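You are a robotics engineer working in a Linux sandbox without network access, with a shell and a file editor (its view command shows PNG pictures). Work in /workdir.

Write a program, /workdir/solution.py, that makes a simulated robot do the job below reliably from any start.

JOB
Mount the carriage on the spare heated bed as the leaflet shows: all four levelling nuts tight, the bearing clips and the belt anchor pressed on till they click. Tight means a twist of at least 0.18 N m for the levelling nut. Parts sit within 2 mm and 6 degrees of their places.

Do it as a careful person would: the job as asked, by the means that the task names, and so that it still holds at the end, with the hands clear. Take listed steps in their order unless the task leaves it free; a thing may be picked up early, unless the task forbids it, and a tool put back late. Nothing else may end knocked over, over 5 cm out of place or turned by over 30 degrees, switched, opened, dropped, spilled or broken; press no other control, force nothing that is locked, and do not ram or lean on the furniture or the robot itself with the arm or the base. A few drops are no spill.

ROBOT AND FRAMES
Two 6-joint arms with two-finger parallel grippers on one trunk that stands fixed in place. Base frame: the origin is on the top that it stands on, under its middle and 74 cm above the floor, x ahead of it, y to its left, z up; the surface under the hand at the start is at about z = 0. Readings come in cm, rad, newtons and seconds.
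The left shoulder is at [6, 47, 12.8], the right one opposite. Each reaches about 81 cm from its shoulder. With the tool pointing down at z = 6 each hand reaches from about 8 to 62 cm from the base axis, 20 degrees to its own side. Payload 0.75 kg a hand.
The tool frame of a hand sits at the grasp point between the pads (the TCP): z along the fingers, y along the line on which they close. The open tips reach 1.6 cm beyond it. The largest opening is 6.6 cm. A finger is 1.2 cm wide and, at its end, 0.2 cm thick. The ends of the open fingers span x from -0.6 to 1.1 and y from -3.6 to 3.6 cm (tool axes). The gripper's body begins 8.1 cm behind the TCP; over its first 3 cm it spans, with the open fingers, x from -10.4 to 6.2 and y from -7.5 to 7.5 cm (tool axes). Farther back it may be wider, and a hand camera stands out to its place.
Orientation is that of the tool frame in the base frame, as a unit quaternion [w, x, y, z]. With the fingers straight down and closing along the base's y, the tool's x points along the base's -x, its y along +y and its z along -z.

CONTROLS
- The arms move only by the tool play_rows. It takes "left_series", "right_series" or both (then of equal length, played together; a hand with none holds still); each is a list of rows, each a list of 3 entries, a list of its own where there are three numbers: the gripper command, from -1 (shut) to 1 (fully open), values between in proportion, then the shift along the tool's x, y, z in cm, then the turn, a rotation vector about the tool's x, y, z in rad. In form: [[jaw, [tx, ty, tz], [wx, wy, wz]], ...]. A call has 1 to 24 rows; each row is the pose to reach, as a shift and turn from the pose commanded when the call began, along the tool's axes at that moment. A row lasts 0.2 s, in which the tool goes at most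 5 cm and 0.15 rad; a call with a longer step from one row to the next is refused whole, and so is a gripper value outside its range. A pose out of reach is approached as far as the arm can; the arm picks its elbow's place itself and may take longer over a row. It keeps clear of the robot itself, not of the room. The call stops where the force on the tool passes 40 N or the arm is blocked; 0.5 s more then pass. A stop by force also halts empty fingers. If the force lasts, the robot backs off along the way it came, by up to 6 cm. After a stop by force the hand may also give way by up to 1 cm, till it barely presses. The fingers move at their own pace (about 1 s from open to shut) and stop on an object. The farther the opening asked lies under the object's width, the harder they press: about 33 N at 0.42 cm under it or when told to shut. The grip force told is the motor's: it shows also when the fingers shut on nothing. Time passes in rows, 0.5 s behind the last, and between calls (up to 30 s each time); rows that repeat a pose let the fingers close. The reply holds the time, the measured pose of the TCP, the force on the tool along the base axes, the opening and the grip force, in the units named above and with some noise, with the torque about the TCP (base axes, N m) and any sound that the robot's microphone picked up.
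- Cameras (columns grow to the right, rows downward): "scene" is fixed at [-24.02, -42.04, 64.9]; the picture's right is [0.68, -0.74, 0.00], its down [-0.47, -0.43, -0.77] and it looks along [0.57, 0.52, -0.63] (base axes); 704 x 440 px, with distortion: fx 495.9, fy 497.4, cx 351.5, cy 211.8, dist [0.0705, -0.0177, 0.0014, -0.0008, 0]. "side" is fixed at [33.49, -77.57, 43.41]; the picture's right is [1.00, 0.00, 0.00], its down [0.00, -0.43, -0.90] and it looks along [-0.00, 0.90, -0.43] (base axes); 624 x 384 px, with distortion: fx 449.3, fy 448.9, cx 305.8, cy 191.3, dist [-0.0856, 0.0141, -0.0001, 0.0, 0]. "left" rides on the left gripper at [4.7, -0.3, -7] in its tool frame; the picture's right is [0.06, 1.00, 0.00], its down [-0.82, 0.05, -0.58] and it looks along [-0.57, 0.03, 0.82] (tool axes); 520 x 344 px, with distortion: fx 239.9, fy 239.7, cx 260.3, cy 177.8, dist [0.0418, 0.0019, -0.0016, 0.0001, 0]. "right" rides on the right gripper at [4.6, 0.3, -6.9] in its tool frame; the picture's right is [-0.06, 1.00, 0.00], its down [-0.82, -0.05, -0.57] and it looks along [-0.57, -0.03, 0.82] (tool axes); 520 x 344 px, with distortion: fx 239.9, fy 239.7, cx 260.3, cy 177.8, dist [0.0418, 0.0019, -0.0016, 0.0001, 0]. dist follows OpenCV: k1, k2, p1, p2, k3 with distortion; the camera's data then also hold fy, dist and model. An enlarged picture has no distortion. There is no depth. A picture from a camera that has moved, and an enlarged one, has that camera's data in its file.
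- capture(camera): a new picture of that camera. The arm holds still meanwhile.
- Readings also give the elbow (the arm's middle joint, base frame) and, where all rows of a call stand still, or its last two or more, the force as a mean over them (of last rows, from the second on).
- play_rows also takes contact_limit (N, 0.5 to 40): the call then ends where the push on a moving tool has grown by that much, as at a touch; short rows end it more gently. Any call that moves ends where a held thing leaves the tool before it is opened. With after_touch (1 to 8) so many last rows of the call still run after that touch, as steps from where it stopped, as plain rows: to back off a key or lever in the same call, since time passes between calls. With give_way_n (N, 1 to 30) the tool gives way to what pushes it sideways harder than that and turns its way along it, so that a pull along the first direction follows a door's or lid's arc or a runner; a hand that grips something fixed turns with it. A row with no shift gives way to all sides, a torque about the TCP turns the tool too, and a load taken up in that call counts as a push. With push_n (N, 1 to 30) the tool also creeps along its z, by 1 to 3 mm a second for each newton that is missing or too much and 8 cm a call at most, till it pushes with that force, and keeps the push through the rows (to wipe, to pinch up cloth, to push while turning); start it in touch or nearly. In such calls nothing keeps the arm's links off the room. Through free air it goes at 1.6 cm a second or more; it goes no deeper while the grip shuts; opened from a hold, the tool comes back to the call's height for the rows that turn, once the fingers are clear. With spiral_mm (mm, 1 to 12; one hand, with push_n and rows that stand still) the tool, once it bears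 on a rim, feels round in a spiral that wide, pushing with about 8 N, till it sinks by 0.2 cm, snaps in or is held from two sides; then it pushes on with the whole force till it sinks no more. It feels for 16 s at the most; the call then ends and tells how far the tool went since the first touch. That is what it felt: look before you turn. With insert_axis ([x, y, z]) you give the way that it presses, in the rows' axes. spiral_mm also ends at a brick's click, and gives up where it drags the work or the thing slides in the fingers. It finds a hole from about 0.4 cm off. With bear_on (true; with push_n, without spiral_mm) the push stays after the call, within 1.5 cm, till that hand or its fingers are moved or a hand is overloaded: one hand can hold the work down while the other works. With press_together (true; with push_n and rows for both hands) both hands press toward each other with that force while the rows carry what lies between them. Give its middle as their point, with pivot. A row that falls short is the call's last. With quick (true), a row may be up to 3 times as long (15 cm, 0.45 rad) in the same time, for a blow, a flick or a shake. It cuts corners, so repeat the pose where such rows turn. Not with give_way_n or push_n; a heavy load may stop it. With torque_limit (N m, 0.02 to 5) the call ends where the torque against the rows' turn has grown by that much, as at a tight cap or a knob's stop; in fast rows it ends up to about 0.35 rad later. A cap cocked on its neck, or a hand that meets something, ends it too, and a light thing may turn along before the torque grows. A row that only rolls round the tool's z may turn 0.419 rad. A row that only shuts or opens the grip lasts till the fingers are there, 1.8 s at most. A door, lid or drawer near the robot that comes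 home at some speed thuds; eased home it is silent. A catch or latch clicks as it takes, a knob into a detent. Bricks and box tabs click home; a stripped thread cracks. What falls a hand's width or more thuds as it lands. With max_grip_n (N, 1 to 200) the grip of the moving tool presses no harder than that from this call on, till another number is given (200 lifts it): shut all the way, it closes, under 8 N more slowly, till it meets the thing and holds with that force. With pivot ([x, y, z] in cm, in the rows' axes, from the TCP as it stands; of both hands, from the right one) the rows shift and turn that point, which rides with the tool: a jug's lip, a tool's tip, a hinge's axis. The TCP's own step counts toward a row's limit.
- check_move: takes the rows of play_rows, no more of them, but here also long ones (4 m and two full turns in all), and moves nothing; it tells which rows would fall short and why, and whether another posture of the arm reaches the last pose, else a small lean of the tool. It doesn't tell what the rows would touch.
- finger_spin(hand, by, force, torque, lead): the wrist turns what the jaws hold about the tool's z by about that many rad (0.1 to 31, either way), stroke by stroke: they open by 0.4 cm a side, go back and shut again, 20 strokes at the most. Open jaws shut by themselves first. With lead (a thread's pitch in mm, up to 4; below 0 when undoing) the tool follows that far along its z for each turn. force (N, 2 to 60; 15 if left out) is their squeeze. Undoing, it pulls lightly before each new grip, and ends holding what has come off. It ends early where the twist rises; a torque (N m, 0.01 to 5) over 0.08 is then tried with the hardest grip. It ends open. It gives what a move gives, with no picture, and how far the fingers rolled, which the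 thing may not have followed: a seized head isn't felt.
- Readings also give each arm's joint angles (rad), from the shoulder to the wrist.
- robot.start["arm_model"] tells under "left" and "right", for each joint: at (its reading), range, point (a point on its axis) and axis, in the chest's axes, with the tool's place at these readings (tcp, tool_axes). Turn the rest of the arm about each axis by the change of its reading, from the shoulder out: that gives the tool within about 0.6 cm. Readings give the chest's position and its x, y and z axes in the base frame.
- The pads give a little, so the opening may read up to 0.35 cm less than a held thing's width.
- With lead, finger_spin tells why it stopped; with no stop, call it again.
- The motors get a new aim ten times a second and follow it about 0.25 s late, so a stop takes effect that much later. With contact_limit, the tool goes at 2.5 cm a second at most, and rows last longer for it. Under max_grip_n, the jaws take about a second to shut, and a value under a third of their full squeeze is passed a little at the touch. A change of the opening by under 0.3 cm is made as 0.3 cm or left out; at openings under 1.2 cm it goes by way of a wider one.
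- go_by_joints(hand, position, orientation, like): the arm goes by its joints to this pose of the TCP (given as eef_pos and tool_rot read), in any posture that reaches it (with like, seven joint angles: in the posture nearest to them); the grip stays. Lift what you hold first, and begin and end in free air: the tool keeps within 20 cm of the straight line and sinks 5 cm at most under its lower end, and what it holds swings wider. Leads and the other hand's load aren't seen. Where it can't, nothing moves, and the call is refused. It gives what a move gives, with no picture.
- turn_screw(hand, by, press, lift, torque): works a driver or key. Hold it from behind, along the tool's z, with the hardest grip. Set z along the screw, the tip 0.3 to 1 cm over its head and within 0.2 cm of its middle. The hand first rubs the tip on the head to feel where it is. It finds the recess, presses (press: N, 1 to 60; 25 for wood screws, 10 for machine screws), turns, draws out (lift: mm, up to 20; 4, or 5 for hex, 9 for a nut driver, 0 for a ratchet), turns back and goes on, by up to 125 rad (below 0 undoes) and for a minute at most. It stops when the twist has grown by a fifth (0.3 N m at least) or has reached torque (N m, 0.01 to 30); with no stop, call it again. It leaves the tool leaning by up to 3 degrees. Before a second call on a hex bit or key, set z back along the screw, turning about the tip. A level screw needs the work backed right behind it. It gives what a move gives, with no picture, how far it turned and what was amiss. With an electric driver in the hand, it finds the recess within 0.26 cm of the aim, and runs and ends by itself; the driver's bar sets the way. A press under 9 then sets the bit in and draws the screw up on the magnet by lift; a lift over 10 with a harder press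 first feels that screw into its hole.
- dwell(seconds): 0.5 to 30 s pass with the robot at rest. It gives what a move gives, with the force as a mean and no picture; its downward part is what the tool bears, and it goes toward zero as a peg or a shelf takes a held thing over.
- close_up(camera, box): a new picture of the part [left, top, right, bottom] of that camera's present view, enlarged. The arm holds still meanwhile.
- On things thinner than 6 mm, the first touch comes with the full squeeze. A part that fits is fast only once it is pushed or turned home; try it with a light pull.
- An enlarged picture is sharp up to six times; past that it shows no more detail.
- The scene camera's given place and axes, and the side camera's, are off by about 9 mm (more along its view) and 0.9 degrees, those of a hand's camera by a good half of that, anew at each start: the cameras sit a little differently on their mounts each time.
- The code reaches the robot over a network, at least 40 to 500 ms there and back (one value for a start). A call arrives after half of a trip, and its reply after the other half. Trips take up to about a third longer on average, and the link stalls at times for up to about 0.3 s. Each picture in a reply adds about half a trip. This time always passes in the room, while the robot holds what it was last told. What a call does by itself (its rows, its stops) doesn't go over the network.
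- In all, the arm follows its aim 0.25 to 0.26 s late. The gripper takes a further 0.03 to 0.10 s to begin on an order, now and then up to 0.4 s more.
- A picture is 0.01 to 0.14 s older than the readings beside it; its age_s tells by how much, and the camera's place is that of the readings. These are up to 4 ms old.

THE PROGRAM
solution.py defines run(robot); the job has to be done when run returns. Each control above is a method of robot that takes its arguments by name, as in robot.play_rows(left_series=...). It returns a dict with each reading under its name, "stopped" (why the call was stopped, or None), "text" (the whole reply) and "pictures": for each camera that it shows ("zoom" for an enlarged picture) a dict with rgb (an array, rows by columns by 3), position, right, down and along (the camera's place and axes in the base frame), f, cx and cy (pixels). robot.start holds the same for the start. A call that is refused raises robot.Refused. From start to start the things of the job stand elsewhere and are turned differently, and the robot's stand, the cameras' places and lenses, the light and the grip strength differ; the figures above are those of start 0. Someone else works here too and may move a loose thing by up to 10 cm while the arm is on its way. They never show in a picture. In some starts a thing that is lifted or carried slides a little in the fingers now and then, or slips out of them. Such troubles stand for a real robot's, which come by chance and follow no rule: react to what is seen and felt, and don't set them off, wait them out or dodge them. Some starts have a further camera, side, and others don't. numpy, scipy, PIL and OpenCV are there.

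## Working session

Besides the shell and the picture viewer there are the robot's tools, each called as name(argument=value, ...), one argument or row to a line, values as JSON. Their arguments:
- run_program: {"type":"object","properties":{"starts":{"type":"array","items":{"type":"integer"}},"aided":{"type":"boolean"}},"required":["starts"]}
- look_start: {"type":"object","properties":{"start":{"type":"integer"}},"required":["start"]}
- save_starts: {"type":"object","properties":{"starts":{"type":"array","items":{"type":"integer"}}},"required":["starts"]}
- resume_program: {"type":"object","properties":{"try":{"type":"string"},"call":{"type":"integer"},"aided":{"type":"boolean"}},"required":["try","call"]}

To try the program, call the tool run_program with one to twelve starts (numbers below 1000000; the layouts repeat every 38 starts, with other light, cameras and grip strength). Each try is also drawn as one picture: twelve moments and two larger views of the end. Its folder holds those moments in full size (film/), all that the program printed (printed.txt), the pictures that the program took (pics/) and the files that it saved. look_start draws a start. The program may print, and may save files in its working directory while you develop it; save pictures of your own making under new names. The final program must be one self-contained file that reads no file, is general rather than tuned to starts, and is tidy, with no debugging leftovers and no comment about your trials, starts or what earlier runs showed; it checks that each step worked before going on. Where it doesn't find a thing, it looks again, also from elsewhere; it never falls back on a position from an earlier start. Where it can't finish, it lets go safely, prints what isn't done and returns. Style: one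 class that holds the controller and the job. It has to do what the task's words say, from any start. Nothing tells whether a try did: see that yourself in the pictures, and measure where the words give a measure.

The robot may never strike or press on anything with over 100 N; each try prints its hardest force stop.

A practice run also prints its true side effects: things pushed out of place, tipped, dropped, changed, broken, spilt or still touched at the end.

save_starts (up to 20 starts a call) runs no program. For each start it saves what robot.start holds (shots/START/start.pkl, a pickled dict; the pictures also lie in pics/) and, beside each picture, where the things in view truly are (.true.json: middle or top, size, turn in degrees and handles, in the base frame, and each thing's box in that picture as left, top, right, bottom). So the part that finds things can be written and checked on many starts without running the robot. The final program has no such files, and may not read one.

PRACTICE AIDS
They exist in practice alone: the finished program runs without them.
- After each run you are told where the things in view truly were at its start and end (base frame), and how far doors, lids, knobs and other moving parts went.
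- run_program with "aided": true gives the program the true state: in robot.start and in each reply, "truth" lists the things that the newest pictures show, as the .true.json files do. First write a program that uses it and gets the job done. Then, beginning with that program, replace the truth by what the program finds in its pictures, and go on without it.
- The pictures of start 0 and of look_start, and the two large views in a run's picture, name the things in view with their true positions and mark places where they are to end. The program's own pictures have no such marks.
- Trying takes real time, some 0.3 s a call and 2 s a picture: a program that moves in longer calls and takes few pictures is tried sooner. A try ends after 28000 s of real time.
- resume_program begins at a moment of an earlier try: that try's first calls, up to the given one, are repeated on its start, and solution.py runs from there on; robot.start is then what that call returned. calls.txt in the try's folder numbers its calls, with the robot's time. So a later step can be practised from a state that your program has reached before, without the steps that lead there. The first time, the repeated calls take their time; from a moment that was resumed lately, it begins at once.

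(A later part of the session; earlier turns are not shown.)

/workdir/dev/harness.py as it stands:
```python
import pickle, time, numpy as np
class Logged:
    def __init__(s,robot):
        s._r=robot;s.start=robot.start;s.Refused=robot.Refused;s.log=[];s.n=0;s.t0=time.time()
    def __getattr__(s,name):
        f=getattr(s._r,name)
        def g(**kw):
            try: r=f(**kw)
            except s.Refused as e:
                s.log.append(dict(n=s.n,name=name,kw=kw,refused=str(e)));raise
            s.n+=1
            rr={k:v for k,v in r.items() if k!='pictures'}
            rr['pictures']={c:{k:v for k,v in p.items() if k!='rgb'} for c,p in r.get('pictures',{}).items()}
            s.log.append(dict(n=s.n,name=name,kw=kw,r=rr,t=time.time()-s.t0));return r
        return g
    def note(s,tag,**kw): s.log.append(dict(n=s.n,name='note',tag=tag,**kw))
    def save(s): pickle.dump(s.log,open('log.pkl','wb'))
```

```bash
cd /workdir && cat src/g_place.py; cat clean.sh mk.sh
```

```text
    def engage(self, hand, seat):
        """Brings the held part into its seat, and presses it on if it snaps. Gives the seat's pose, or None."""
        held = self.arms[hand].held
        kind, self.snapped = KINDS[held.kind], False
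        place = self.best_turn(hand, held.kind, held.offset, self.bed @ seat)
        if place is None:
            return None
        seat, level = inv(self.bed) @ place, kind.entry
        if held.rest is CARRIAGE:
            self.carry_level(hand, self.tool(hand) @ held.offset, place @ shift(z=level + 2))
        else:
            self.travel(hand, place @ shift(z=level + 2.2) @ inv(held.offset))
        work = self.gauge(hand, self.bed, (1,))
        if work is None or not self.hover(hand, work @ seat @ shift(z=level) @ inv(held.offset), 0.8):
            return None
        # The odds of where the seat truly is, as seen from where the pictures put it. Each miss lowers them there.
        offsets = np.array(list(product(np.arange(-0.4, 0.41, 0.02), repeat=2)))
        bias = CLIP_BIAS * (held.kind == "clip") * inv(held.offset)[:2, 0]
        odds = (1 + (length(offsets + bias) / 0.12) ** 2) ** -1.5
        for _ in range(14):
            work = self.gauge(hand, work)
            if work is None:
                break
            place = work @ seat @ shift(*offsets[odds.argmax()])
            self.trim(hand, held.offset, place @ shift(z=level), 0.04, 0.1 if held.rest.round else 0.005)
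            height = self.feel_down(hand, held.offset, place[2, 3] + kind.inside - 0.12) + kind.inside - 0.12
            self.say('stop %.2f' % height, offsets[odds.argmax()], self.tool(hand)[:3, :3].T @ ((self.tool(hand) @ held.offset)[:3, 3] - (work @ seat)[:3, 3]))
            if height < kind.inside and (not kind.snaps or self.snap_on(hand)):
                return work @ seat
            landed = (inv(work @ seat) @ self.tool(hand) @ held.offset)[:2, 3]
            play = kind.play[::-1] if height > kind.entry + 0.1 else kind.play
            odds *= 1 - 0.8 * np.exp(-length((offsets - landed) / play) ** 2)
            level = np.clip(height, kind.entry - 0.15, kind.entry + 0.3)
            self.sink(hand, min(height - level, 0) - 0.55)
            self.relax(hand)
        self.line(hand, shift(z=3) @ self.tool(hand), speed=6)
        return None

    def snap_on(self, hand):
        """Presses the held part harder and harder until it clicks, and then home. Tells whether it stays on."""
        for force in (10, 16, 22, 27, 31, 34):
            self.press(hand, force)
            self.say('press', force, (self.tool(hand) @ self.arms[hand].held.offset)[:3, 3], self.state[hand + '_wrist_force'], self.snapped)
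            if self.snapped:
                self.press(hand, force)
                self.say('home', force, (self.tool(hand) @ self.arms[hand].held.offset)[:3, 3], self.state[hand + '_wrist_force'], self.snapped)
                break
        self.relax(hand)
        return self.snapped

    def level_tips(self, hand, low, high):
        """Brings the open fingertips between two heights."""
        for _ in range(6):
            height = apply(self.tool(hand), TIP)[2]
            if low < height < high:
                return
            if height > high:
                self.feel_down(hand, shift(*TIP), high - 0.15, 0.15)
            else:
                self.sink(hand, height - min(high, low + 0.4))
            self.relax(hand)

    def grip_nut(self, hand, nut, place):
        """Takes a new hold of a nut on its stud, with the wrist wound back. Gives the nut's pose, or None."""
        def astride(nut_pose):
            return shift(*nut_pose[:3, 3] + (0, 0, 0.4)) @ turn(Z, heading(self.tool(hand))) @ turn(X, np.pi)

        tips, plate = shift(0.28, 0, TIP[2]), self.bed[2, 3] + PLATE_HEIGHT
        for _ in range(6):
            self.set_jaws(hand, NUT_OPENING)
            if self.joints(hand)[2] < STEADY_ELBOW:
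                # A stretched arm sways and straightens little by little, so it starts anew from higher up.
                self.hover(hand, astride(place) @ inv(tips), 1.2)
            self.level_tips(hand, plate + 0.3, plate + 4)
            wound = abs(self.joints(hand)[5] - SIDE[hand] * ROLL) < 0.05
            if not wound and self.roll(hand, -ROLL, torque_limit=0.3)["stopped"]:
                self.sink(hand, -1)
                continue
            view = self.look(hand, place[:3, 3], 2)
            seen = self.sight(view, nut, place)
            if seen is None:
                nearby = Record(kind="nut", rest=nut.rest, pose=place)
                place = nearby.pose if self.refit(view, nearby) else place
                continue
            place = shift(*seen[:3, 3])
            self.trim(hand, tips, astride(place), 0.1, 0.1)
            self.level_tips(hand, seen[2, 3] + 0.25, seen[2, 3] + 0.6)
            self.set_jaws(hand, 0)
            self.say('  grip', (inv(self.tool(hand)) @ place)[:3, 3], self.width(hand))
            if 3 < self.width(hand) < 3.5 and 0.17 < apply(self.tool(hand), TIP)[2] - seen[2, 3] < 0.68:
                return place
        return None

    def tighten(self, hand, place):
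        """Turns a gripped nut on in small steps, up to TWIST. Gives the greatest twist that it has taken.

        A twist doesn't count if the fingertips have come so low that they may have caught on the carriage.
        """
        twists = []
        for angle in np.arange(0.12, 1.3, 0.12):
            self.roll(hand, angle - ROLL, 0.07)
            torque = self.send(hand, [self.arms[hand].command] * 4)[hand + "_wrist_torque"][2]
            lag = abs(self.joints(hand)[5] - self.arms[hand].command[5])
            twists.append((torque + WRIST_STIFFNESS * lag) / 2 - WRIST_FRICTION)
            if twists[-1] > TWIST or twists[-1] < max(twists) - 0.2 or self.width(hand) < 3.1:
                break
        self.say('tighten', np.array(twists), torque, lag, self.width(hand), apply(self.tool(hand), TIP)[2] - place[2, 3])
        return max(twists) if apply(self.tool(hand), TIP)[2] > place[2, 3] + 0.1 else 0

    def screw_down(self, nut):
        """Screws a nut tight with the hand that is less stretched there. Tells whether it is on its stud."""
        place = self.bed @ nut.pose @ shift(z=THREAD_LENGTH)
        tools = [place @ grip.tool for grip in self.grips("nut", nut.rest, True) if grip.style[0] == 0]
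        options = [(hand, self.solve(hand, tool), tool) for hand, tool in product(SIDE, tools)]
        hand, _, tool = max((option for option in options if option[1] is not None),
                            key=lambda option: option[1][2] + SIDE[option[0]] * option[1][5] / 10)
        for _ in range(3):
            self.arms[hand].opening = NUT_OPENING
            self.travel(hand, shift(z=2.5) @ tool)
            if self.hover(hand, tool, 1.2) and self.wind(hand, nut, place):
                return True
            if self.misfit(hand, nut) is None:
                return False
        raise RuntimeError("a nut stays loose on its stud")

    def wind(self, hand, nut, place):
        """Turns a nut down its stud, stroke by stroke, and lets it go. Tells whether it is tight."""
        seated, twist, lowest = False, 0, None
        for stroke in range(24):
            place = self.grip_nut(hand, nut, place)
            if place is None:
                break
            if lowest is not None and place[2, 3] > lowest[2, 3] + 0.3:
                place = self.reseat_bed(hand, place, lowest @ turn(Z, 2.4 * stroke) @ shift(0.1))
                continue
            lowest = place
            if seated:
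                twist = self.tighten(hand, place)
                seated = twist > 0.1
                if twist > TWIST:
                    break
            else:
                # A light push keeps the turning hand from lifting the bed out of its nest.
                self.press(hand, 1.5)
                reply = self.roll(hand, ROLL, torque_limit=0.12)
                seated = "torque" in (reply["stopped"] or "")
                self.say('stroke', seated, (inv(self.tool(hand)) @ place)[:3, 3], self.joints(hand)[5].round(2), self.width(hand), reply[hand + '_wrist_torque'])
                self.relax(hand)
        self.let_go(hand)
        return twist > TWIST

    def reseat_bed(self, hand, place, home):
        """Guides a bed that rides on the rim of its nest back in, by a gripped nut. Gives the nut's new pose."""
        offset = inv(self.tool(hand)) @ place
        self.say('RIDING', place[:3, 3] - home[:3, 3])
        self.sink(hand, -0.15)
        self.trim(hand, offset, shift(*home[:2, 3], (self.tool(hand) @ offset)[2, 3]), 0.05, 0.1)
        self.feel_down(hand, offset, home[2, 3] - 0.1)
        self.relax(hand)
        return shift(*(self.tool(hand) @ offset)[:3, 3])

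    def sight(self, view, part, place):
        """Where a picture shows a part that should be on the work at about a place, or None."""
        others = [solid for other in self.mounted for solid in moved(inv(part.pose) @ other.pose, other.rest.solids)]
        body = shape(part.rest.solids, others + moved(inv(part.pose), SOLIDS["bed"]))
        # A bearing that has caught on a stop of its cradle shows that by its slant.
        turns = (0.15, 0.001, 0.01) if part.kind == "bearing" else (0.03, 0.03, 0.03)
        fit = max((track_part(view, part.rest, body, place, (0.3, 0.3, 0.15, *turns), reaches)
                   for reaches in ((4, 3, 2), (14, 8, 4, 2))), key=lambda fit: fit.count)
        self.say('sight', part.kind, '%.2f/%d' % (fit.score, fit.count), untwist(inv(self.bed @ part.pose) @ fit.pose) * [1, 1, 1, 57, 57, 57])
        found = fit.score > 0.7 * KINDS[part.kind].score and length(fit.pose[:3, 3] - place[:3, 3]) < 0.7
        return fit.pose if found else None

    def misfit(self, hand, part):
        """The shift and turn of a part from its seat, seen against the work round it; None if it isn't there."""
        seat = self.bed @ part.pose
        for zoom in (1, 1, 1) if part.rest is CARRIAGE else (1.5, 2.5, 1):
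            view = self.look(hand, seat[:3, 3], zoom)
            around = Record(**{**vars(view), "free": view.free & ~silhouette(view, seat, part.rest.hulls, 8)})
            work = track_shape(around, self.work_shape(part.kind), self.bed, (0.3, 0.3, 0.15, 0.01, 0.01, 0.01),
                               (10, 6, 3, 2))
            place = (work.pose if work.score > 0.5 else self.bed) @ part.pose
            seen = self.sight(view, part, place)
            if seen is not None:
                error = untwist(inv(place) @ seen)
                self.say('misfit', part.kind, '%.2f/%d' % (work.score, work.count), error * [1, 1, 1, 57, 57, 57])
                return error
            self.line(hand, shift(z=1) @ self.tool(hand) @ turn(Z, 0.3))
        return None

    def make_fast(self, hand, part):
        """Tells whether a part that has been let go sits as it should: a nut tight, and any other in its place."""
        if KINDS[part.kind].snaps:
            return self.snapped
        error = self.misfit(hand, part)
        if part.kind == "nut":
            if error is None or error[2] > THREAD_LENGTH / 2:
                return self.screw_down(part)
            part.rest = UPTURNED_NUT
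            return False
        return (error is not None and (np.abs(error[:3]) < KINDS[part.kind].leeway).all()
                and tilt(twist(error)) < 3.3 * DEG)

    def take_back(self, hand, part, grip):
        """Takes a part off its seat again. Tells whether the hand holds it."""
        if part.kind == "bearing":
            # Higher up, the fingers can't catch on the walls of the cradle.
            grip.tool = shift(z=0.3) @ grip.tool
        for _ in range(3):
            self.set_jaws(hand, grip.width + JAW_GAP)
            if self.grasp(hand, part, grip):
                return True
        return False

    def fit_part(self, hand, seat):
        """Puts the held part in its seat. Tells whether it sits there; if not, it goes back on the table."""
        held = self.arms[hand].held
        place = self.engage(hand, seat)
        if place is not None:
            if held.kind in ("spacer", "carriage"):
                self.line(hand, place @ shift(z=0.5) @ inv(held.offset), speed=4)
            if held.kind in ("carriage", "nut"):
                self.feel_down(hand, held.offset, place[2, 3] - 0.3)
            self.relax(hand)
            self.let_go(hand)
            part = Record(kind=held.kind, rest=held.rest, pose=seat)
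            if self.make_fast(hand, part):
                self.say('== fitted', held.kind)
                self.mounted.append(part)
                return True
            self.say('AMISS', held.kind)
            part.pose = place
            if part.rest is RESTS["nut"][0] or not self.take_back(hand, part, held.grip):
                self.look_for(hand, part)
                return False
            self.arms[hand].held.origin = held.origin
        self.say('SET ASIDE', held.kind)
        self.put_down(hand, {})
        return False

    # ---- the job

    def mount_part(self, kind, seat):
        for _ in range(6):
            try:
                if self.fit_part(self.fetch(kind, seat), seat):
                    return
            except InterruptedError as slip:
                self.say('SLIP', slip)
                hand = next(hand for hand, arm in self.arms.items() if arm.held)
                part = Record(kind=kind, pose=self.tool(hand) @ self.arms[hand].held.offset)
                self.let_go(hand)
                self.look_for(hand, part)
        raise RuntimeError(f"a {kind} could not be fitted")

    def prepare(self):
        """Calibrates both arms and finds the parts."""
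        for hand in SIDE:
            self.resync(hand)
        self.park("right")
        self.find_bed()
        views = []
        for hand in SIDE:
            self.calibrate(hand)
            self.adjust()
            views += self.survey(hand)
            if hand == "left":
                self.find_carriage()
        self.take_stock(views)
        self.say(self.bed[:3, 3], [(p.kind[:2], *p.pose[:2, 3].round(1).tolist()) for p in self.parts])

    def clear_hands(self):
        """Sets down what the hands still hold, and takes them out of the way."""
        for hand, arm in sorted(self.arms.items(), key=lambda item: self.tool(item[0])[2, 3]):
            try:
                if arm.held:
                    self.line(hand, shift(z=3) @ self.tool(hand), speed=6)
                    self.put_down(hand, {})
                elif self.width(hand) > arm.opening + 0.5:
                    self.let_go(hand)
                self.park(hand)
            except (InterruptedError, self.robot.Refused) as trouble:
                arm.held = None
                print(f"The {hand} hand could not be cleared: {trouble}")

    def work(self):
        """Does the whole job, or as much of it as can be done, and ends with the hands clear."""
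        try:
            self.prepare()
            for kind, seats in STEPS.items():
                for seat in seats:
                    self.mount_part(kind, seat)
        except (RuntimeError, ValueError, self.robot.Refused) as trouble:
            self.say(traceback.format_exc())
            missing = [kind for kind, seats in STEPS.items() for _ in seats][len(self.mounted):]
            print(f"Not done: {trouble}. Still to be mounted: {', '.join(missing)}.")
        self.clear_hands()
#!/bin/bash
cd /workdir; cat src/[a-z]_*.py | grep -v '^ *self\.say(' > solution.py
printf '\n\ndef run(robot):\n    Assembler(robot).work()\n' >> solution.py
python -c "import solution" && wc -l solution.py; grep -n 'say\|traceback' solution.py
#!/bin/bash
cd /workdir; cat src/[a-z]_*.py > dev/job.py; cat dev/job.py dev/trailer.py dev/exp/common.py dev/exp/$1.py > solution.py; python -c "import ast;ast.parse(open('solution.py').read())"; wc -l dev/job.py
```

```bash
cd /workdir && grep -n "^def " src/c_vision.py && sed -n '/^def patches/,/^def find_bearing/p' src/c_vision.py && sed -n '/^def track_shape/,/^def /p' src/c_vision.py && sed -n '/^def track_part/,/^def /p' src/c_vision.py
```

```text
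12:def level_grid(axis):
17:def make_view(picture, wood=WOOD):
28:def project(view, frame, points):
39:def to_level(view, pixels, height):
47:def shows(view, pixels):
55:def sample(image, pixels):
60:def silhouette(view, frame, hulls, margin=0):
68:def log_chroma(colours):
73:def table_chroma(view, bed):
81:def hue_distances(view, colours):
96:def hue_mask(view, name):
104:def paper_mask(view):
113:def outline(view, frame, body, spacing=5):
140:def find_edges(view, frame, marks, reach):
175:def edge_errors(view, frame, edges):
179:def track(view, marks_from, prior, spread, reaches=(6, 3, 2), start=None):
200:def track_shape(view, body, prior, spread, reaches=(6, 3, 2), start=None):
204:def track_part(view, rest, body, prior, spread, reaches):
219:def find_bearing(view, frame, rest):
246:def finger_marks(opening, eye):
261:def bed_rim(view):
275:def red_places(view):
284:def fit_bed(view, guess):
308:def patches(view, kind):
320:def overlap(view, border, rest, frame):
342:def guesses(view, border, kind, floor):
361:def coloured_spots(views, kind):
377:def stands_alone(view, border):
384:def far_edge(views, nearest):
399:def rough_carriage(view, height):
418:def bare_table(views):
def patches(view, kind):
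    """The borders of the whole patches of a part's colour."""
    mask = hue_mask(view, kind) & ~paper_mask(view) if kind == "bearing" else hue_mask(view, kind)
    mask = cv2.morphologyEx(mask, cv2.MORPH_OPEN, np.ones((3, 3)))
    if kind == "bearing":
        mask = cv2.morphologyEx(mask, cv2.MORPH_CLOSE, np.ones((5, 5)))
    clear = cv2.erode(view.free, np.ones((3, 3)), borderValue=0)
    for border in cv2.findContours(mask, cv2.RETR_LIST, cv2.CHAIN_APPROX_NONE)[0]:
        if cv2.contourArea(border, True) < -20 and clear[border[:, 0, 1], border[:, 0, 0]].mean() > 0.93:
            yield border[:, 0]


def overlap(view, border, rest, frame):
    """Slides a part over its floor to cover a patch. Gives the pose and the share that they have in common."""
    scale, middle = 48 / np.ptp(border, axis=0).max(), border.mean(0)

    def paint(polygons):
        canvas = np.zeros((96, 96), np.uint8)
        for polygon in polygons:
            cv2.fillPoly(canvas, [np.round(((polygon - middle) * scale + 48) * 16).astype(np.int32)], 1, shift=4)
        return canvas

    def centre(canvas):
        moments = cv2.moments(canvas, True)
        return (np.array([moments["m10"], moments["m01"]]) / max(moments["m00"], 1) - 48) / scale + middle

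    patch = cv2.dilate(paint([border]), np.ones((int(scale / 2) * 2 + 1,) * 2))
    for _ in range(2):
        covered = paint([cv2.convexHull(project(view, frame, hull).astype(np.float32))[:, 0] for hull in rest.hulls])
        ends = to_level(view, [centre(patch), centre(covered)], frame[2, 3] + rest.size[2] / 2)
        frame = shift(*ends[0] - ends[1]) @ frame
    return frame, (patch & covered).sum() / (patch | covered).sum()


def guesses(view, border, kind, floor):
    """The ways in which a part could lie so as to make a patch, the likeliest first."""
    middle = to_level(view, [border.mean(0)], floor + 0.8)[0]
    depth = apply(inv(view.pose), middle)[2]
    pixel_area = depth ** 3 / view.focal[0] ** 2 / length(middle - view.pose[:3, 3])
    area = (cv2.contourArea(border) + len(border) / 2) * pixel_area
    if not (3 < area < 14 if kind == "nut" else 1.3 < area < 9):
        return []
    found = []
    for rest in RESTS[kind]:
        lopsided = kind in ("clip", "anchor") and rest.righted is RESTS[kind][0]
        for first in (0, 180)[:1 + lopsided]:
            angles = [0] if rest.round else np.arange(first, first + 180, 12) * DEG
            fits = [overlap(view, border, rest, shift(*middle[:2], floor) @ turn(Z, angle)) for angle in angles]
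            frame, share = max(fits, key=lambda fit: fit[1])
            found.append(Record(kind=kind, rest=rest, pose=frame, share=share))
    return sorted(found, key=lambda guess: -guess.share)


def coloured_spots(views, kind):
    """The places at which several pictures agree on something of a part's colour, the surest first."""
    centres, spots = [], []
    for view in views:
        _, _, stats, middles = cv2.connectedComponentsWithStats(hue_mask(view, kind))
        centres.append(middles[1:][stats[1:, cv2.CC_STAT_AREA] > (view.focal[0] / 30) ** 2])
    for view, own in zip(views, centres):
        for centre in own:
            ray = np.concatenate([to_level(view, [centre], height) for height in np.arange(0.5, 6, 0.1)])
            misses = [length(project(other, np.eye(4), ray)[:, None] - theirs).min(1) / other.focal[0]
                      for other, theirs in zip(views, centres) if len(theirs)]
            support = np.exp(-(np.array(misses) / 0.04) ** 2).sum(0)
            spots.append((support.max(), ray[support.argmax()]))
    return [place for support, place in sorted(spots, key=lambda spot: -spot[0]) if support > 2.3]


def stands_alone(view, border):
    """Whether a patch is surrounded by bare table or paper."""
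    ring = (border - border.mean(0)) * 1.3 + 4 * unit(border - border.mean(0)) + border.mean(0)
    u, v = np.round(ring[shows(view, ring)]).astype(int).T
    return (hue_mask(view, "wood") | paper_mask(view))[v, u].sum() > 0.55 * len(u)


def far_edge(views, nearest):
    """For each y of GRID, the x at which a leaflet stands on the table, at nearest or beyond."""
    cells = level_grid(GRID)
    votes = np.zeros(cells.shape[:2])
    for view in views:
        pixels, green = project(view, np.eye(4), cells), view.image[..., 1]
        pale = hue_mask(view, "bearing") & (green > 0.7 * np.median(green[view.free > 0]))
        pale = cv2.morphologyEx(pale & view.unknown, cv2.MORPH_OPEN, np.ones((3, 3)))
        votes += shows(view, pixels) * sample(pale - 2.0 * hue_mask(view, "wood"), pixels)
    blocked = cv2.morphologyEx((votes > 0).astype(np.uint8), cv2.MORPH_CLOSE, np.ones((3, 5)))
    blocked = cv2.morphologyEx(blocked & (votes > -3), cv2.MORPH_OPEN, np.ones((1, 9)))
    blocked[GRID < nearest], blocked[-1] = 0, 1
    return cv2.erode(GRID[blocked.argmax(0)][None] - 0.5, np.ones((1, 5)))[0]


def rough_carriage(view, height):
    """The level pose at a height in which the carriage's plate best covers the dark and grey pixels of a picture."""
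    axis, near = np.arange(-20, 80, 0.5), level_grid(np.arange(-15, 15.1, 0.5))
    pixels = project(view, shift(z=height), level_grid(axis))
    red = cv2.GaussianBlur(view.image[..., 0], (0, 0), 1)
    dark = red < (0.4 + 0.35 * hue_mask(view, "bearing")) * np.percentile(red[view.free > 0], 75)
    votes = (shows(view, pixels) * sample(2 * dark.astype(np.float32) - 1, pixels)).astype(np.float32)
    best = -np.inf, None
    for angle in np.arange(0, 180, 3) * DEG:
        x, y, _ = np.abs(apply(turn(Z, -angle), near)).transpose(2, 0, 1)
        plate = (x < 11.1) & (y < 8.6) & ((y > 6.4) | (x < 6.9) & ((x > 3.5) | (y < 1.4)))
        around = (x < 12.6) & (y < 10.1) & ~plate
        scores = cv2.filter2D(votes, -1, plate / plate.sum() - around / around.sum(), borderType=cv2.BORDER_CONSTANT)
        if scores.max() > best[0]:
            i, j = np.unravel_index(scores.argmax(), scores.shape)
            best = scores.max(), shift(axis[i], axis[j], height) @ turn(Z, angle)
    return best[1]


def bare_table(views):
    """The cells of GRID that the pictures show to be bare wood."""
    cells = level_grid(GRID)
    votes = np.zeros(cells.shape[:2])
    for view in views:
        pixels = project(view, np.eye(4), cells)
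        votes += shows(view, pixels) * sample(hue_mask(view, "wood") - np.float32(0.4), pixels)
    return votes > 0
def track_shape(view, body, prior, spread, reaches=(6, 3, 2), start=None):
    return track(view, lambda frame: outline(view, frame, body), prior, spread, reaches, start)


def track_part(view, rest, body, prior, spread, reaches):
def track_part(view, rest, body, prior, spread, reaches):
    """Fits a part. A nut is fitted as a disc first, and then by its teeth, however they stand."""
    def spun(angle):
        return rest.frame @ turn(Z, angle) @ inv(rest.frame)

    fit = track_shape(view, body, prior, spread, reaches)
    if rest.toothed:
        spread = np.maximum(spread, np.r_[0, 0, 0, 0.2 * np.abs(rest.frame[:3, 2])])
        fits = [track_shape(view, rest.toothed, prior @ spin, spread, (5, 3, 2), fit.pose @ spin)
                for spin in spun(np.arange(4) * TOOTH_ANGLE / 4)]
        fit = max(fits, key=lambda fit: fit.count)
        fit.pose = fit.pose @ spun(-heading(inv(prior @ rest.frame) @ fit.pose @ rest.frame))
    return fit


def find_bearing(view, frame, rest):
```

```bash
cd /workdir && cat dev/exp/e13.py; cat dev/exp/common.py; cat dev/trailer.py; cat dev/ed.py
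```

```text
def experiment(j):
    j.prepare()
    rng=np.random.default_rng(int(1000*j.bed[0,3]))
    todo=[(k,s) for k,seats in STEPS.items() for s in seats]
    drops={int(rng.integers(5,9)),int(rng.integers(5,9)),int(rng.integers(9,13)),int(rng.integers(13,17)),17}
    shaky=int(rng.integers(9,13))
    engage,misfit=j.engage,j.misfit
    def dropping(hand,seat):
        j.engage=engage;held=j.arms[hand].held
        place=j.best_turn(hand,held.kind,held.offset,j.bed@seat)
        if place is None: return None
        t=place@inv(held.offset);t[2,3]=rng.uniform(8.8,10)
        goal=j.tool(hand,j.raised(hand,t,0))
        back=unit((j.tool(hand)[:3,3]-goal[:3,3])*(1,1,0))*rng.uniform(0,5)
        if held.kind=='nut': back=unit((j.bed[:3,3]-goal[:3,3])*(1,1,0)+(*rng.normal(0,6,2),0))*rng.uniform(1,9)
        j.travel(hand,shift(*back)@goal)
        j.say('DROP',held.kind,apply(inv(j.bed)@j.tool(hand)@held.offset,(0,0,0)))
        j.arms[hand].held=None;j.set_jaws(hand,j.width(hand)+1);j.arms[hand].held=held
        raise InterruptedError('dropped')
    def unhappy(hand,part):
        j.misfit=misfit;misfit(hand,part);return np.ones(6)
    for n,(kind,seat) in enumerate(todo):
        if n in drops: j.engage=dropping
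        elif n==shaky: j.misfit=unhappy
        try: j.mount_part(kind,seat)
        except RuntimeError as e:
            j.say('GAVE UP',kind,e);print('gave up',kind)
            if kind=='carriage': break
    j.clear_hands()
def setup(j):
    for h in SIDE: j.resync(h)
    for h in SIDE: j.park(h)
    j.find_bed();V=[]
    for h in SIDE:
        j.calibrate(h);j.adjust();V+=j.survey(h)
        if h=='left': c=j.find_carriage()
    j.take_stock(V)
    j.say(j.bed[:3,3],j.far_edge[20:160:5]);j.say([(p.kind,*p.pose[:2,3].round(1).tolist()) for p in j.parts])
    j.snapshot('cal')


import sys; sys.path.insert(0,'/workdir/dev')
import harness, copy, traceback
np.set_printoptions(precision=2,suppress=True,linewidth=200)
RESUME=None
class Dev(Assembler):
    def say(self,*a):
        with open('dev.txt','a') as f: print('[%d %.0fs]'%(self.robot.n,self.state['clock']),*a,file=f)
    def look(self,hand,*a,**k):
        v=super().look(hand,*a,**k);v.n=self.robot.n
        self.robot.note('look',hand=hand,pose=v.pose,tool=v.tool,joints=v.joints,width=self.width(hand),wood=v.wood,bed=self.bed);return v
    def follow(self,hand,path,**k):
        q0=self.joints(hand);c0=self.arms[hand].command.copy();r=super().follow(hand,path,**k);h=self.arms[hand].held
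        self.robot.note('follow',hand=hand,q0=q0,c0=c0,path=np.array(path),q=self.joints(hand),c=self.arms[hand].command.copy(),held=h and h.kind)
        return r
    def call(self,control,**k):
        r=super().call(control,**k)
        x={k:v for k,v in r.items() if v and not k.startswith(('left_','right_','chest','pictures','truth','text','clock','stopped in','stops so','hardest')) and 'joints allow' not in k}
        if x and 'torque grew' not in str(x): self.say('NOTE',control,str(x)[:250])
        return r
    def snapshot(self,name):
        pickle_state={k:v for k,v in vars(self).items() if k not in('robot','state')}
        harness.pickle.dump((self.robot.n,pickle_state),open('snap_%s.pkl'%name,'wb'))
    def restore(self,path):
        n,st=harness.pickle.load(open(path,'rb'));vars(self).update(st)
        for p in self.parts+self.mounted+[a.held for a in self.arms.values()]:
            if p is not None and p.kind=='carriage': p.rest=CARRIAGE
            if p is not None and p.kind in RESTS: p.rest=min(RESTS[p.kind],key=lambda r:np.abs(r.frame[:3,:3]-p.rest.frame[:3,:3]).sum())
        self.robot.n=n
_ts=track_shape
def track_shape(view,body,*a,**k):
    f=_ts(view,body,*a,**k)
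    JOB.robot.note('fit',view=getattr(view,'n',None),pose=f.pose,score=f.score,count=f.count,edges=getattr(f,'edges',None));return f
def run(robot):
    global JOB
    robot=harness.Logged(robot)
    if RESUME: JOB=job=Dev.__new__(Dev);job.robot=robot;job.state=robot.start;job.restore(RESUME)
    else: JOB=job=Dev(robot)
    try: experiment(job)
    except Exception: traceback.print_exc(file=sys.stdout)
    finally:
        robot.save();print('press',job.state.get('hardest press of base, trunk or arm so far'),'stops',job.state.get('stops so far'))
def sub(f,*pairs):
    f='/workdir/src/'+f if '/' not in f else f
    s=open(f).read()
    for a,b in zip(pairs[::2],pairs[1::2]):
        assert a in s,(f,a[:70]);s=s.replace(a,b)
    open(f,'w').write(s)
def between(f,a,b,new):
    f='/workdir/src/'+f if '/' not in f else f
    s=open(f).read();i=s.index(a);j=len(s) if b is None else s.index(b,i+1)
    open(f,'w').write(s[:i]+new+s[j:])
```

```bash
cd /workdir && sed -n 110,330p src/d_control.py
```

```text
        if roll is not None:
            joints[5] = np.clip(np.unwrap([roll, joints[5]])[1], *0.999 * JOINT_RANGE[:, 5])
        inside = (joints > JOINT_RANGE[0]).all() and (joints < JOINT_RANGE[1]).all()
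        return joints if inside and arm_is_clear(hand, joints) else None

    # ---- motion

    def slack(self, hand, joints):
        held = self.arms[hand].held
        return joint_slack(hand, joints, 0.22 if held and held.kind == "carriage" else 0)

    def resync(self, hand):
        """Makes the arm's command known again after a call that has changed it by itself."""
        arm, joints = self.arms[hand], self.joints(hand)
        arm.command = joints - np.mean(self.slack(hand, joints), 0)
        target = forward(hand, arm.command)
        try:
            self.call("go_by_joints", hand=hand, position=target[:3, 3].tolist(),
                      orientation=np.roll(Rotation.from_matrix(target[:3, :3]).as_quat(), 1).tolist(),
                      like=self.state[hand + "_joint angles"])
        except self.robot.Refused:
            arm.command = joints

    def send(self, hand, commands):
        """Plays joint commands as rows. Returns the last reply; a stop ends the series."""
        arm = self.arms[hand]
        while True:
            dense = []
            for before, after in zip([arm.command] + commands, commands):
                for count in range(int(np.abs(after - before).max() / 0.15) + 1, 200):
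                    between = np.linspace(before, after, count + 1)
                    steps = untwist(inv(forward(hand, between[:-1])) @ forward(hand, between[1:]))
                    if length(steps[:, :3]).max() < 4.5 and length(steps[:, 3:]).max() < 0.14:
                        break
                dense += list(between[1:])
            batch = np.array_split(np.array(dense), (len(dense) + 19) // 20)[0]
            reply = self.play(hand, untwist(inv(forward(hand, arm.command)) @ forward(hand, batch)), batch[-1])
            commands = dense[len(batch):]
            if reply["stopped"] or not commands:
                return reply

    def play(self, hand, steps, command, **limits):
        """Plays shifts and turns that end at a joint command."""
        arm = self.arms[hand]
        jaw = float(np.clip(2 * arm.opening / FULL_OPENING - 1, -1, 1))
        rows = [[jaw, step[:3], step[3:]] for step in steps.tolist()]
        reply = self.call("play_rows", **{hand + "_series": rows}, **limits)
        arm.command = command
        if reply["stopped"] or "out of reach" in reply["text"]:
            self.resync(hand)
        if "force" in (reply["stopped"] or ""):
            self.note_bump(hand)
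        if arm.held and self.width(hand) < arm.held.width - 0.5:
            raise InterruptedError(f"the {arm.held.kind} has slipped out of the {hand} hand")
        return reply

    def note_bump(self, hand):
        """Takes what a hand has met in the air, far ahead, for a leaflet, and keeps clear of it from now on."""
        x, y, z = apply(self.tool(hand), hand_points(self.width(hand))).T
        if z.min() > 2.5 and x[z.argmin()] > 52:
            near = np.abs(GRID - y[z.argmin()]) < 10
            self.far_edge[near] = np.minimum(self.far_edge[near], (x - 0.48 * z).max() - 1)

    def roll(self, hand, angle, pace=0.41, **limits):
        """Rolls the tool about its own axis to an angle, clockwise from the middle of its range."""
        command = self.arms[hand].command
        way = angle + SIDE[hand] * command[5]
        shares = np.r_[np.linspace(0, 1, int(abs(way) / pace) + 2)[1:], 1]
        steps = np.outer(shares, (0, 0, 0, 0, 0, way))
        return self.play(hand, steps, np.r_[command[:5], -SIDE[hand] * angle], **limits)

    def follow(self, hand, path):
        """Drives the joints through a path of readings, leading each by its friction."""
        arm, here = self.arms[hand], self.joints(hand)
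        moving = np.abs(np.array(path) - here).max(0) > 4e-4
        lag, commands, previous = here - arm.command, [], here
        for joints in path:
            rising, falling = self.slack(hand, joints)
            if np.abs(joints - here).max() < 0.1:
                rising, falling = np.minimum(rising, lag), np.maximum(falling, lag)
            step = (joints - previous) * moving
            lag = np.where(step > 0, rising, np.where(step < 0, falling, lag))
            commands += [] if commands else [here - lag]
            commands.append(joints - lag)
            previous = joints
        self.send(hand, commands)

    @staticmethod
    def eased(rows):
        """Shares of a way that takes about so many rows, beginning and ending gently."""
        time = np.linspace(0, 1, int(1.3 * rows) + 3)[1:]
        return time - 0.7 * np.sin(2 * np.pi * time) / (2 * np.pi)

    def line(self, hand, target, speed=12):
        """Moves the tool straight to a true pose, as far as the arm reaches."""
        start = self.tool(hand)
        step = untwist(inv(start) @ target)
        rows = max(length(step[:3]) / (0.2 * speed), length(step[3:]) / 0.1)
        path = [self.joints(hand)]
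        for share in self.eased(rows):
            joints = self.solve(hand, start @ twist(share * step), path[-1][5])
            path += [] if joints is None else [joints]
        if len(path) > 1:
            self.follow(hand, path[1:])

    def swing(self, hand, goal):
        """Moves by the joints to a set of readings."""
        here = self.joints(hand)
        rows = np.abs((goal - here) / (0.07, 0.07, 0.09, 0.11, 0.11, 0.11)).max()
        self.follow(hand, [here + share * (goal - here) for share in self.eased(rows)])

    def relax(self, hand):
        """Puts each joint's command in the middle of its friction, where the joint doesn't creep."""
        joints = self.joints(hand)
        goal = joints - np.mean(self.slack(hand, joints), 0)
        self.send(hand, list(np.linspace(self.arms[hand].command, goal, 4)[1:]))

    def radius(self, hand):
        return length(self.tool(hand)[:2, 3] - shoulder(hand)[:2])

    def sink(self, hand, depth):
        """Lowers or lifts the tool a little by the shoulder alone, which gives the cleanest path."""
        arm, joints = self.arms[hand], self.joints(hand)
        goal = arm.command.copy()
        goal[1] = joints[1] + depth / self.radius(hand) - self.slack(hand, joints)[int(depth < 0)][1]
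        self.send(hand, list(np.linspace(arm.command, goal, 5)[1:]))

    def hover(self, hand, tool, height):
        """Goes to where the shoulder alone can lower the tool by a height into a pose. Tells whether it got there."""
        joints = self.solve(hand, tool)
        if joints is not None:
            self.line(hand, self.tool(hand, joints - SHOULDER * height / self.radius(hand)), speed=6)
            self.relax(hand)
        return length(self.tool(hand)[:2, 3] - tool[:2, 3]) < 2

    def trim(self, hand, offset, goal, tolerance, twist_tolerance):
        """Steers the wrist until a frame on the tool, lowered by the shoulder, would land on a goal."""
        def miss(joints):
            for _ in range(2):
                joints = joints + SHOULDER * ((self.tool(hand, joints) @ offset)[2, 3] - goal[2, 3]) / radius
            landed = self.tool(hand, joints) @ offset
            return np.r_[goal[:2, 3] - landed[:2, 3], heading(goal @ inv(landed))]

        radius = self.radius(hand)
        for attempt in range(10):
            joints = self.joints(hand)
            error = miss(joints)
            self.say('  trim', error * [1, 1, 57])
            close = max(length(error[:2]) / tolerance, abs(error[2]) / twist_tolerance) < 1 + attempt / 10
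            if close or length(error[:2]) > 4:
                break
            step = -np.linalg.solve(jacobian(miss, joints)[:, 3:], error)
            command = self.arms[hand].command + np.r_[0, 0, 0, step] * (1 if length(error[:2]) > 0.15 else 0.7)
            command[3:] = np.clip(command, *JOINT_RANGE)[3:]
            # The robot ignores very small changes, so the shoulder makes a detour within its friction.
            self.send(hand, [command - 0.005 * SHOULDER, command] * 2)

    def feel_down(self, hand, offset, height, step=0.25):
        """Lowers a frame on the tool to a height, or until it meets something. Tells how far above it stays."""
        def above():
            return (self.tool(hand) @ offset)[2, 3] - height

        self.sink(hand, max(above() - 2 * step, 0.1))
        pressed, softness = 0, max(1, (self.radius(hand) / 46) ** 2)
        while above() > 0.05 and pressed < softness * (0.3 if above() < 3 * step else 0.6):
            before, way = above(), min(step, above() + 0.05)
            command = self.arms[hand].command + SHOULDER * way / self.radius(hand)
            self.send(hand, [command] * 2)
            pressed = max(0, pressed + way - before + above())
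            self.say('  feel %.2f %.2f' % (above(), pressed), (self.tool(hand) @ offset)[:2, 3], self.state[hand + '_wrist_force'])
        return above()

    def press(self, hand, force):
        """Pushes straight down with about a force (N), to which the shoulder and the elbow each give their share."""
        arm, joints = self.arms[hand], self.joints(hand)
        rising, falling = self.slack(hand, joints)
        goal = joints - (rising + (falling - rising) * (1 - SHOULDER) / 2)
        goal += joint_torques(hand, joints, [(5, (0, 0, -force), TIP)]) / JOINT_STIFFNESS
        goal = np.where((0, 1, 1, 0, 0, 0), goal, arm.command)
        self.send(hand, list(np.linspace(arm.command, goal, 4)[1:]) + [goal])

    def clearance(self, tool, opening, blocks=()):
        """Least room between the hand and the table, the trunk, the leaflets and some blocks."""
        points = hand_points(opening)
        margin = np.clip(-0.12 * points[:, 2], 0, 1)
        points = apply(tool, points)
        x, y, z = points.T
        trunk_radius = np.interp(z, (4, 7, 11, 13, 40), (5.1, 4.3, 3.5, 2.3, 7))
        trunk = np.hypot(x + 0.35 * np.maximum(z - 11, 0), y) - trunk_radius
        gaps = [z + 0.3, trunk, np.maximum((np.interp(y, GRID, self.far_edge) - x) * 0.9 + z * 0.43, z - 30)]
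        if blocks:
            frames, halves, radii, tops = (np.array(values)[:, None] for values in zip(*blocks))
            local = (points - frames[..., :3, 3]) @ frames[:, 0, :3, :3]
            gaps.append(np.maximum(beside(local, halves) - radii, local[..., 2] - tops).min(0))
        return (np.min(gaps, 0) - margin).min()

    def travel(self, hand, target):
        """Goes to a pose by way of a height at which the hand passes over everything."""
        arm, goal = self.arms[hand], self.raised(hand, target, 0)
        for other in SIDE.keys() - {hand}:
            if self.tool(other)[1, 3] * SIDE[other] < 42 and target[1, 3] * SIDE[hand] < 46:
                self.park(other)
        ends = [self.tool(hand), target]
        for height in range(TRAVEL_HEIGHT, 34, 4):
            ways = [self.raised(hand, end, height) for end in ends]
            tools = self.tool(hand, np.linspace(*ways, 15))
            if min(min(self.clearance(tool, arm.opening), tool[2, 3] - 8.5) for tool in tools[1:-1]) > 0.5:
                break
        if ends[0][2, 3] < height - 0.5:
            self.line(hand, self.tool(hand, ways[0]), speed=18)
        self.swing(hand, ways[1])
        if length(ways[1] - goal) > 1e-3:
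            self.line(hand, self.tool(hand, goal), speed=18)

    def raised(self, hand, tool, height):
        """Joint readings for a pose lifted to a height, moved toward or from the shoulder as far as need be."""
        inward = unit(shoulder(hand)[:2] - tool[:2, 3])
        for distance in sorted(np.arange(-12, 30, 0.5), key=abs):
            joints = self.solve(hand, shift(*distance * inward, max(0, height - tool[2, 3])) @ tool)
            if joints is not None:
                return joints
```

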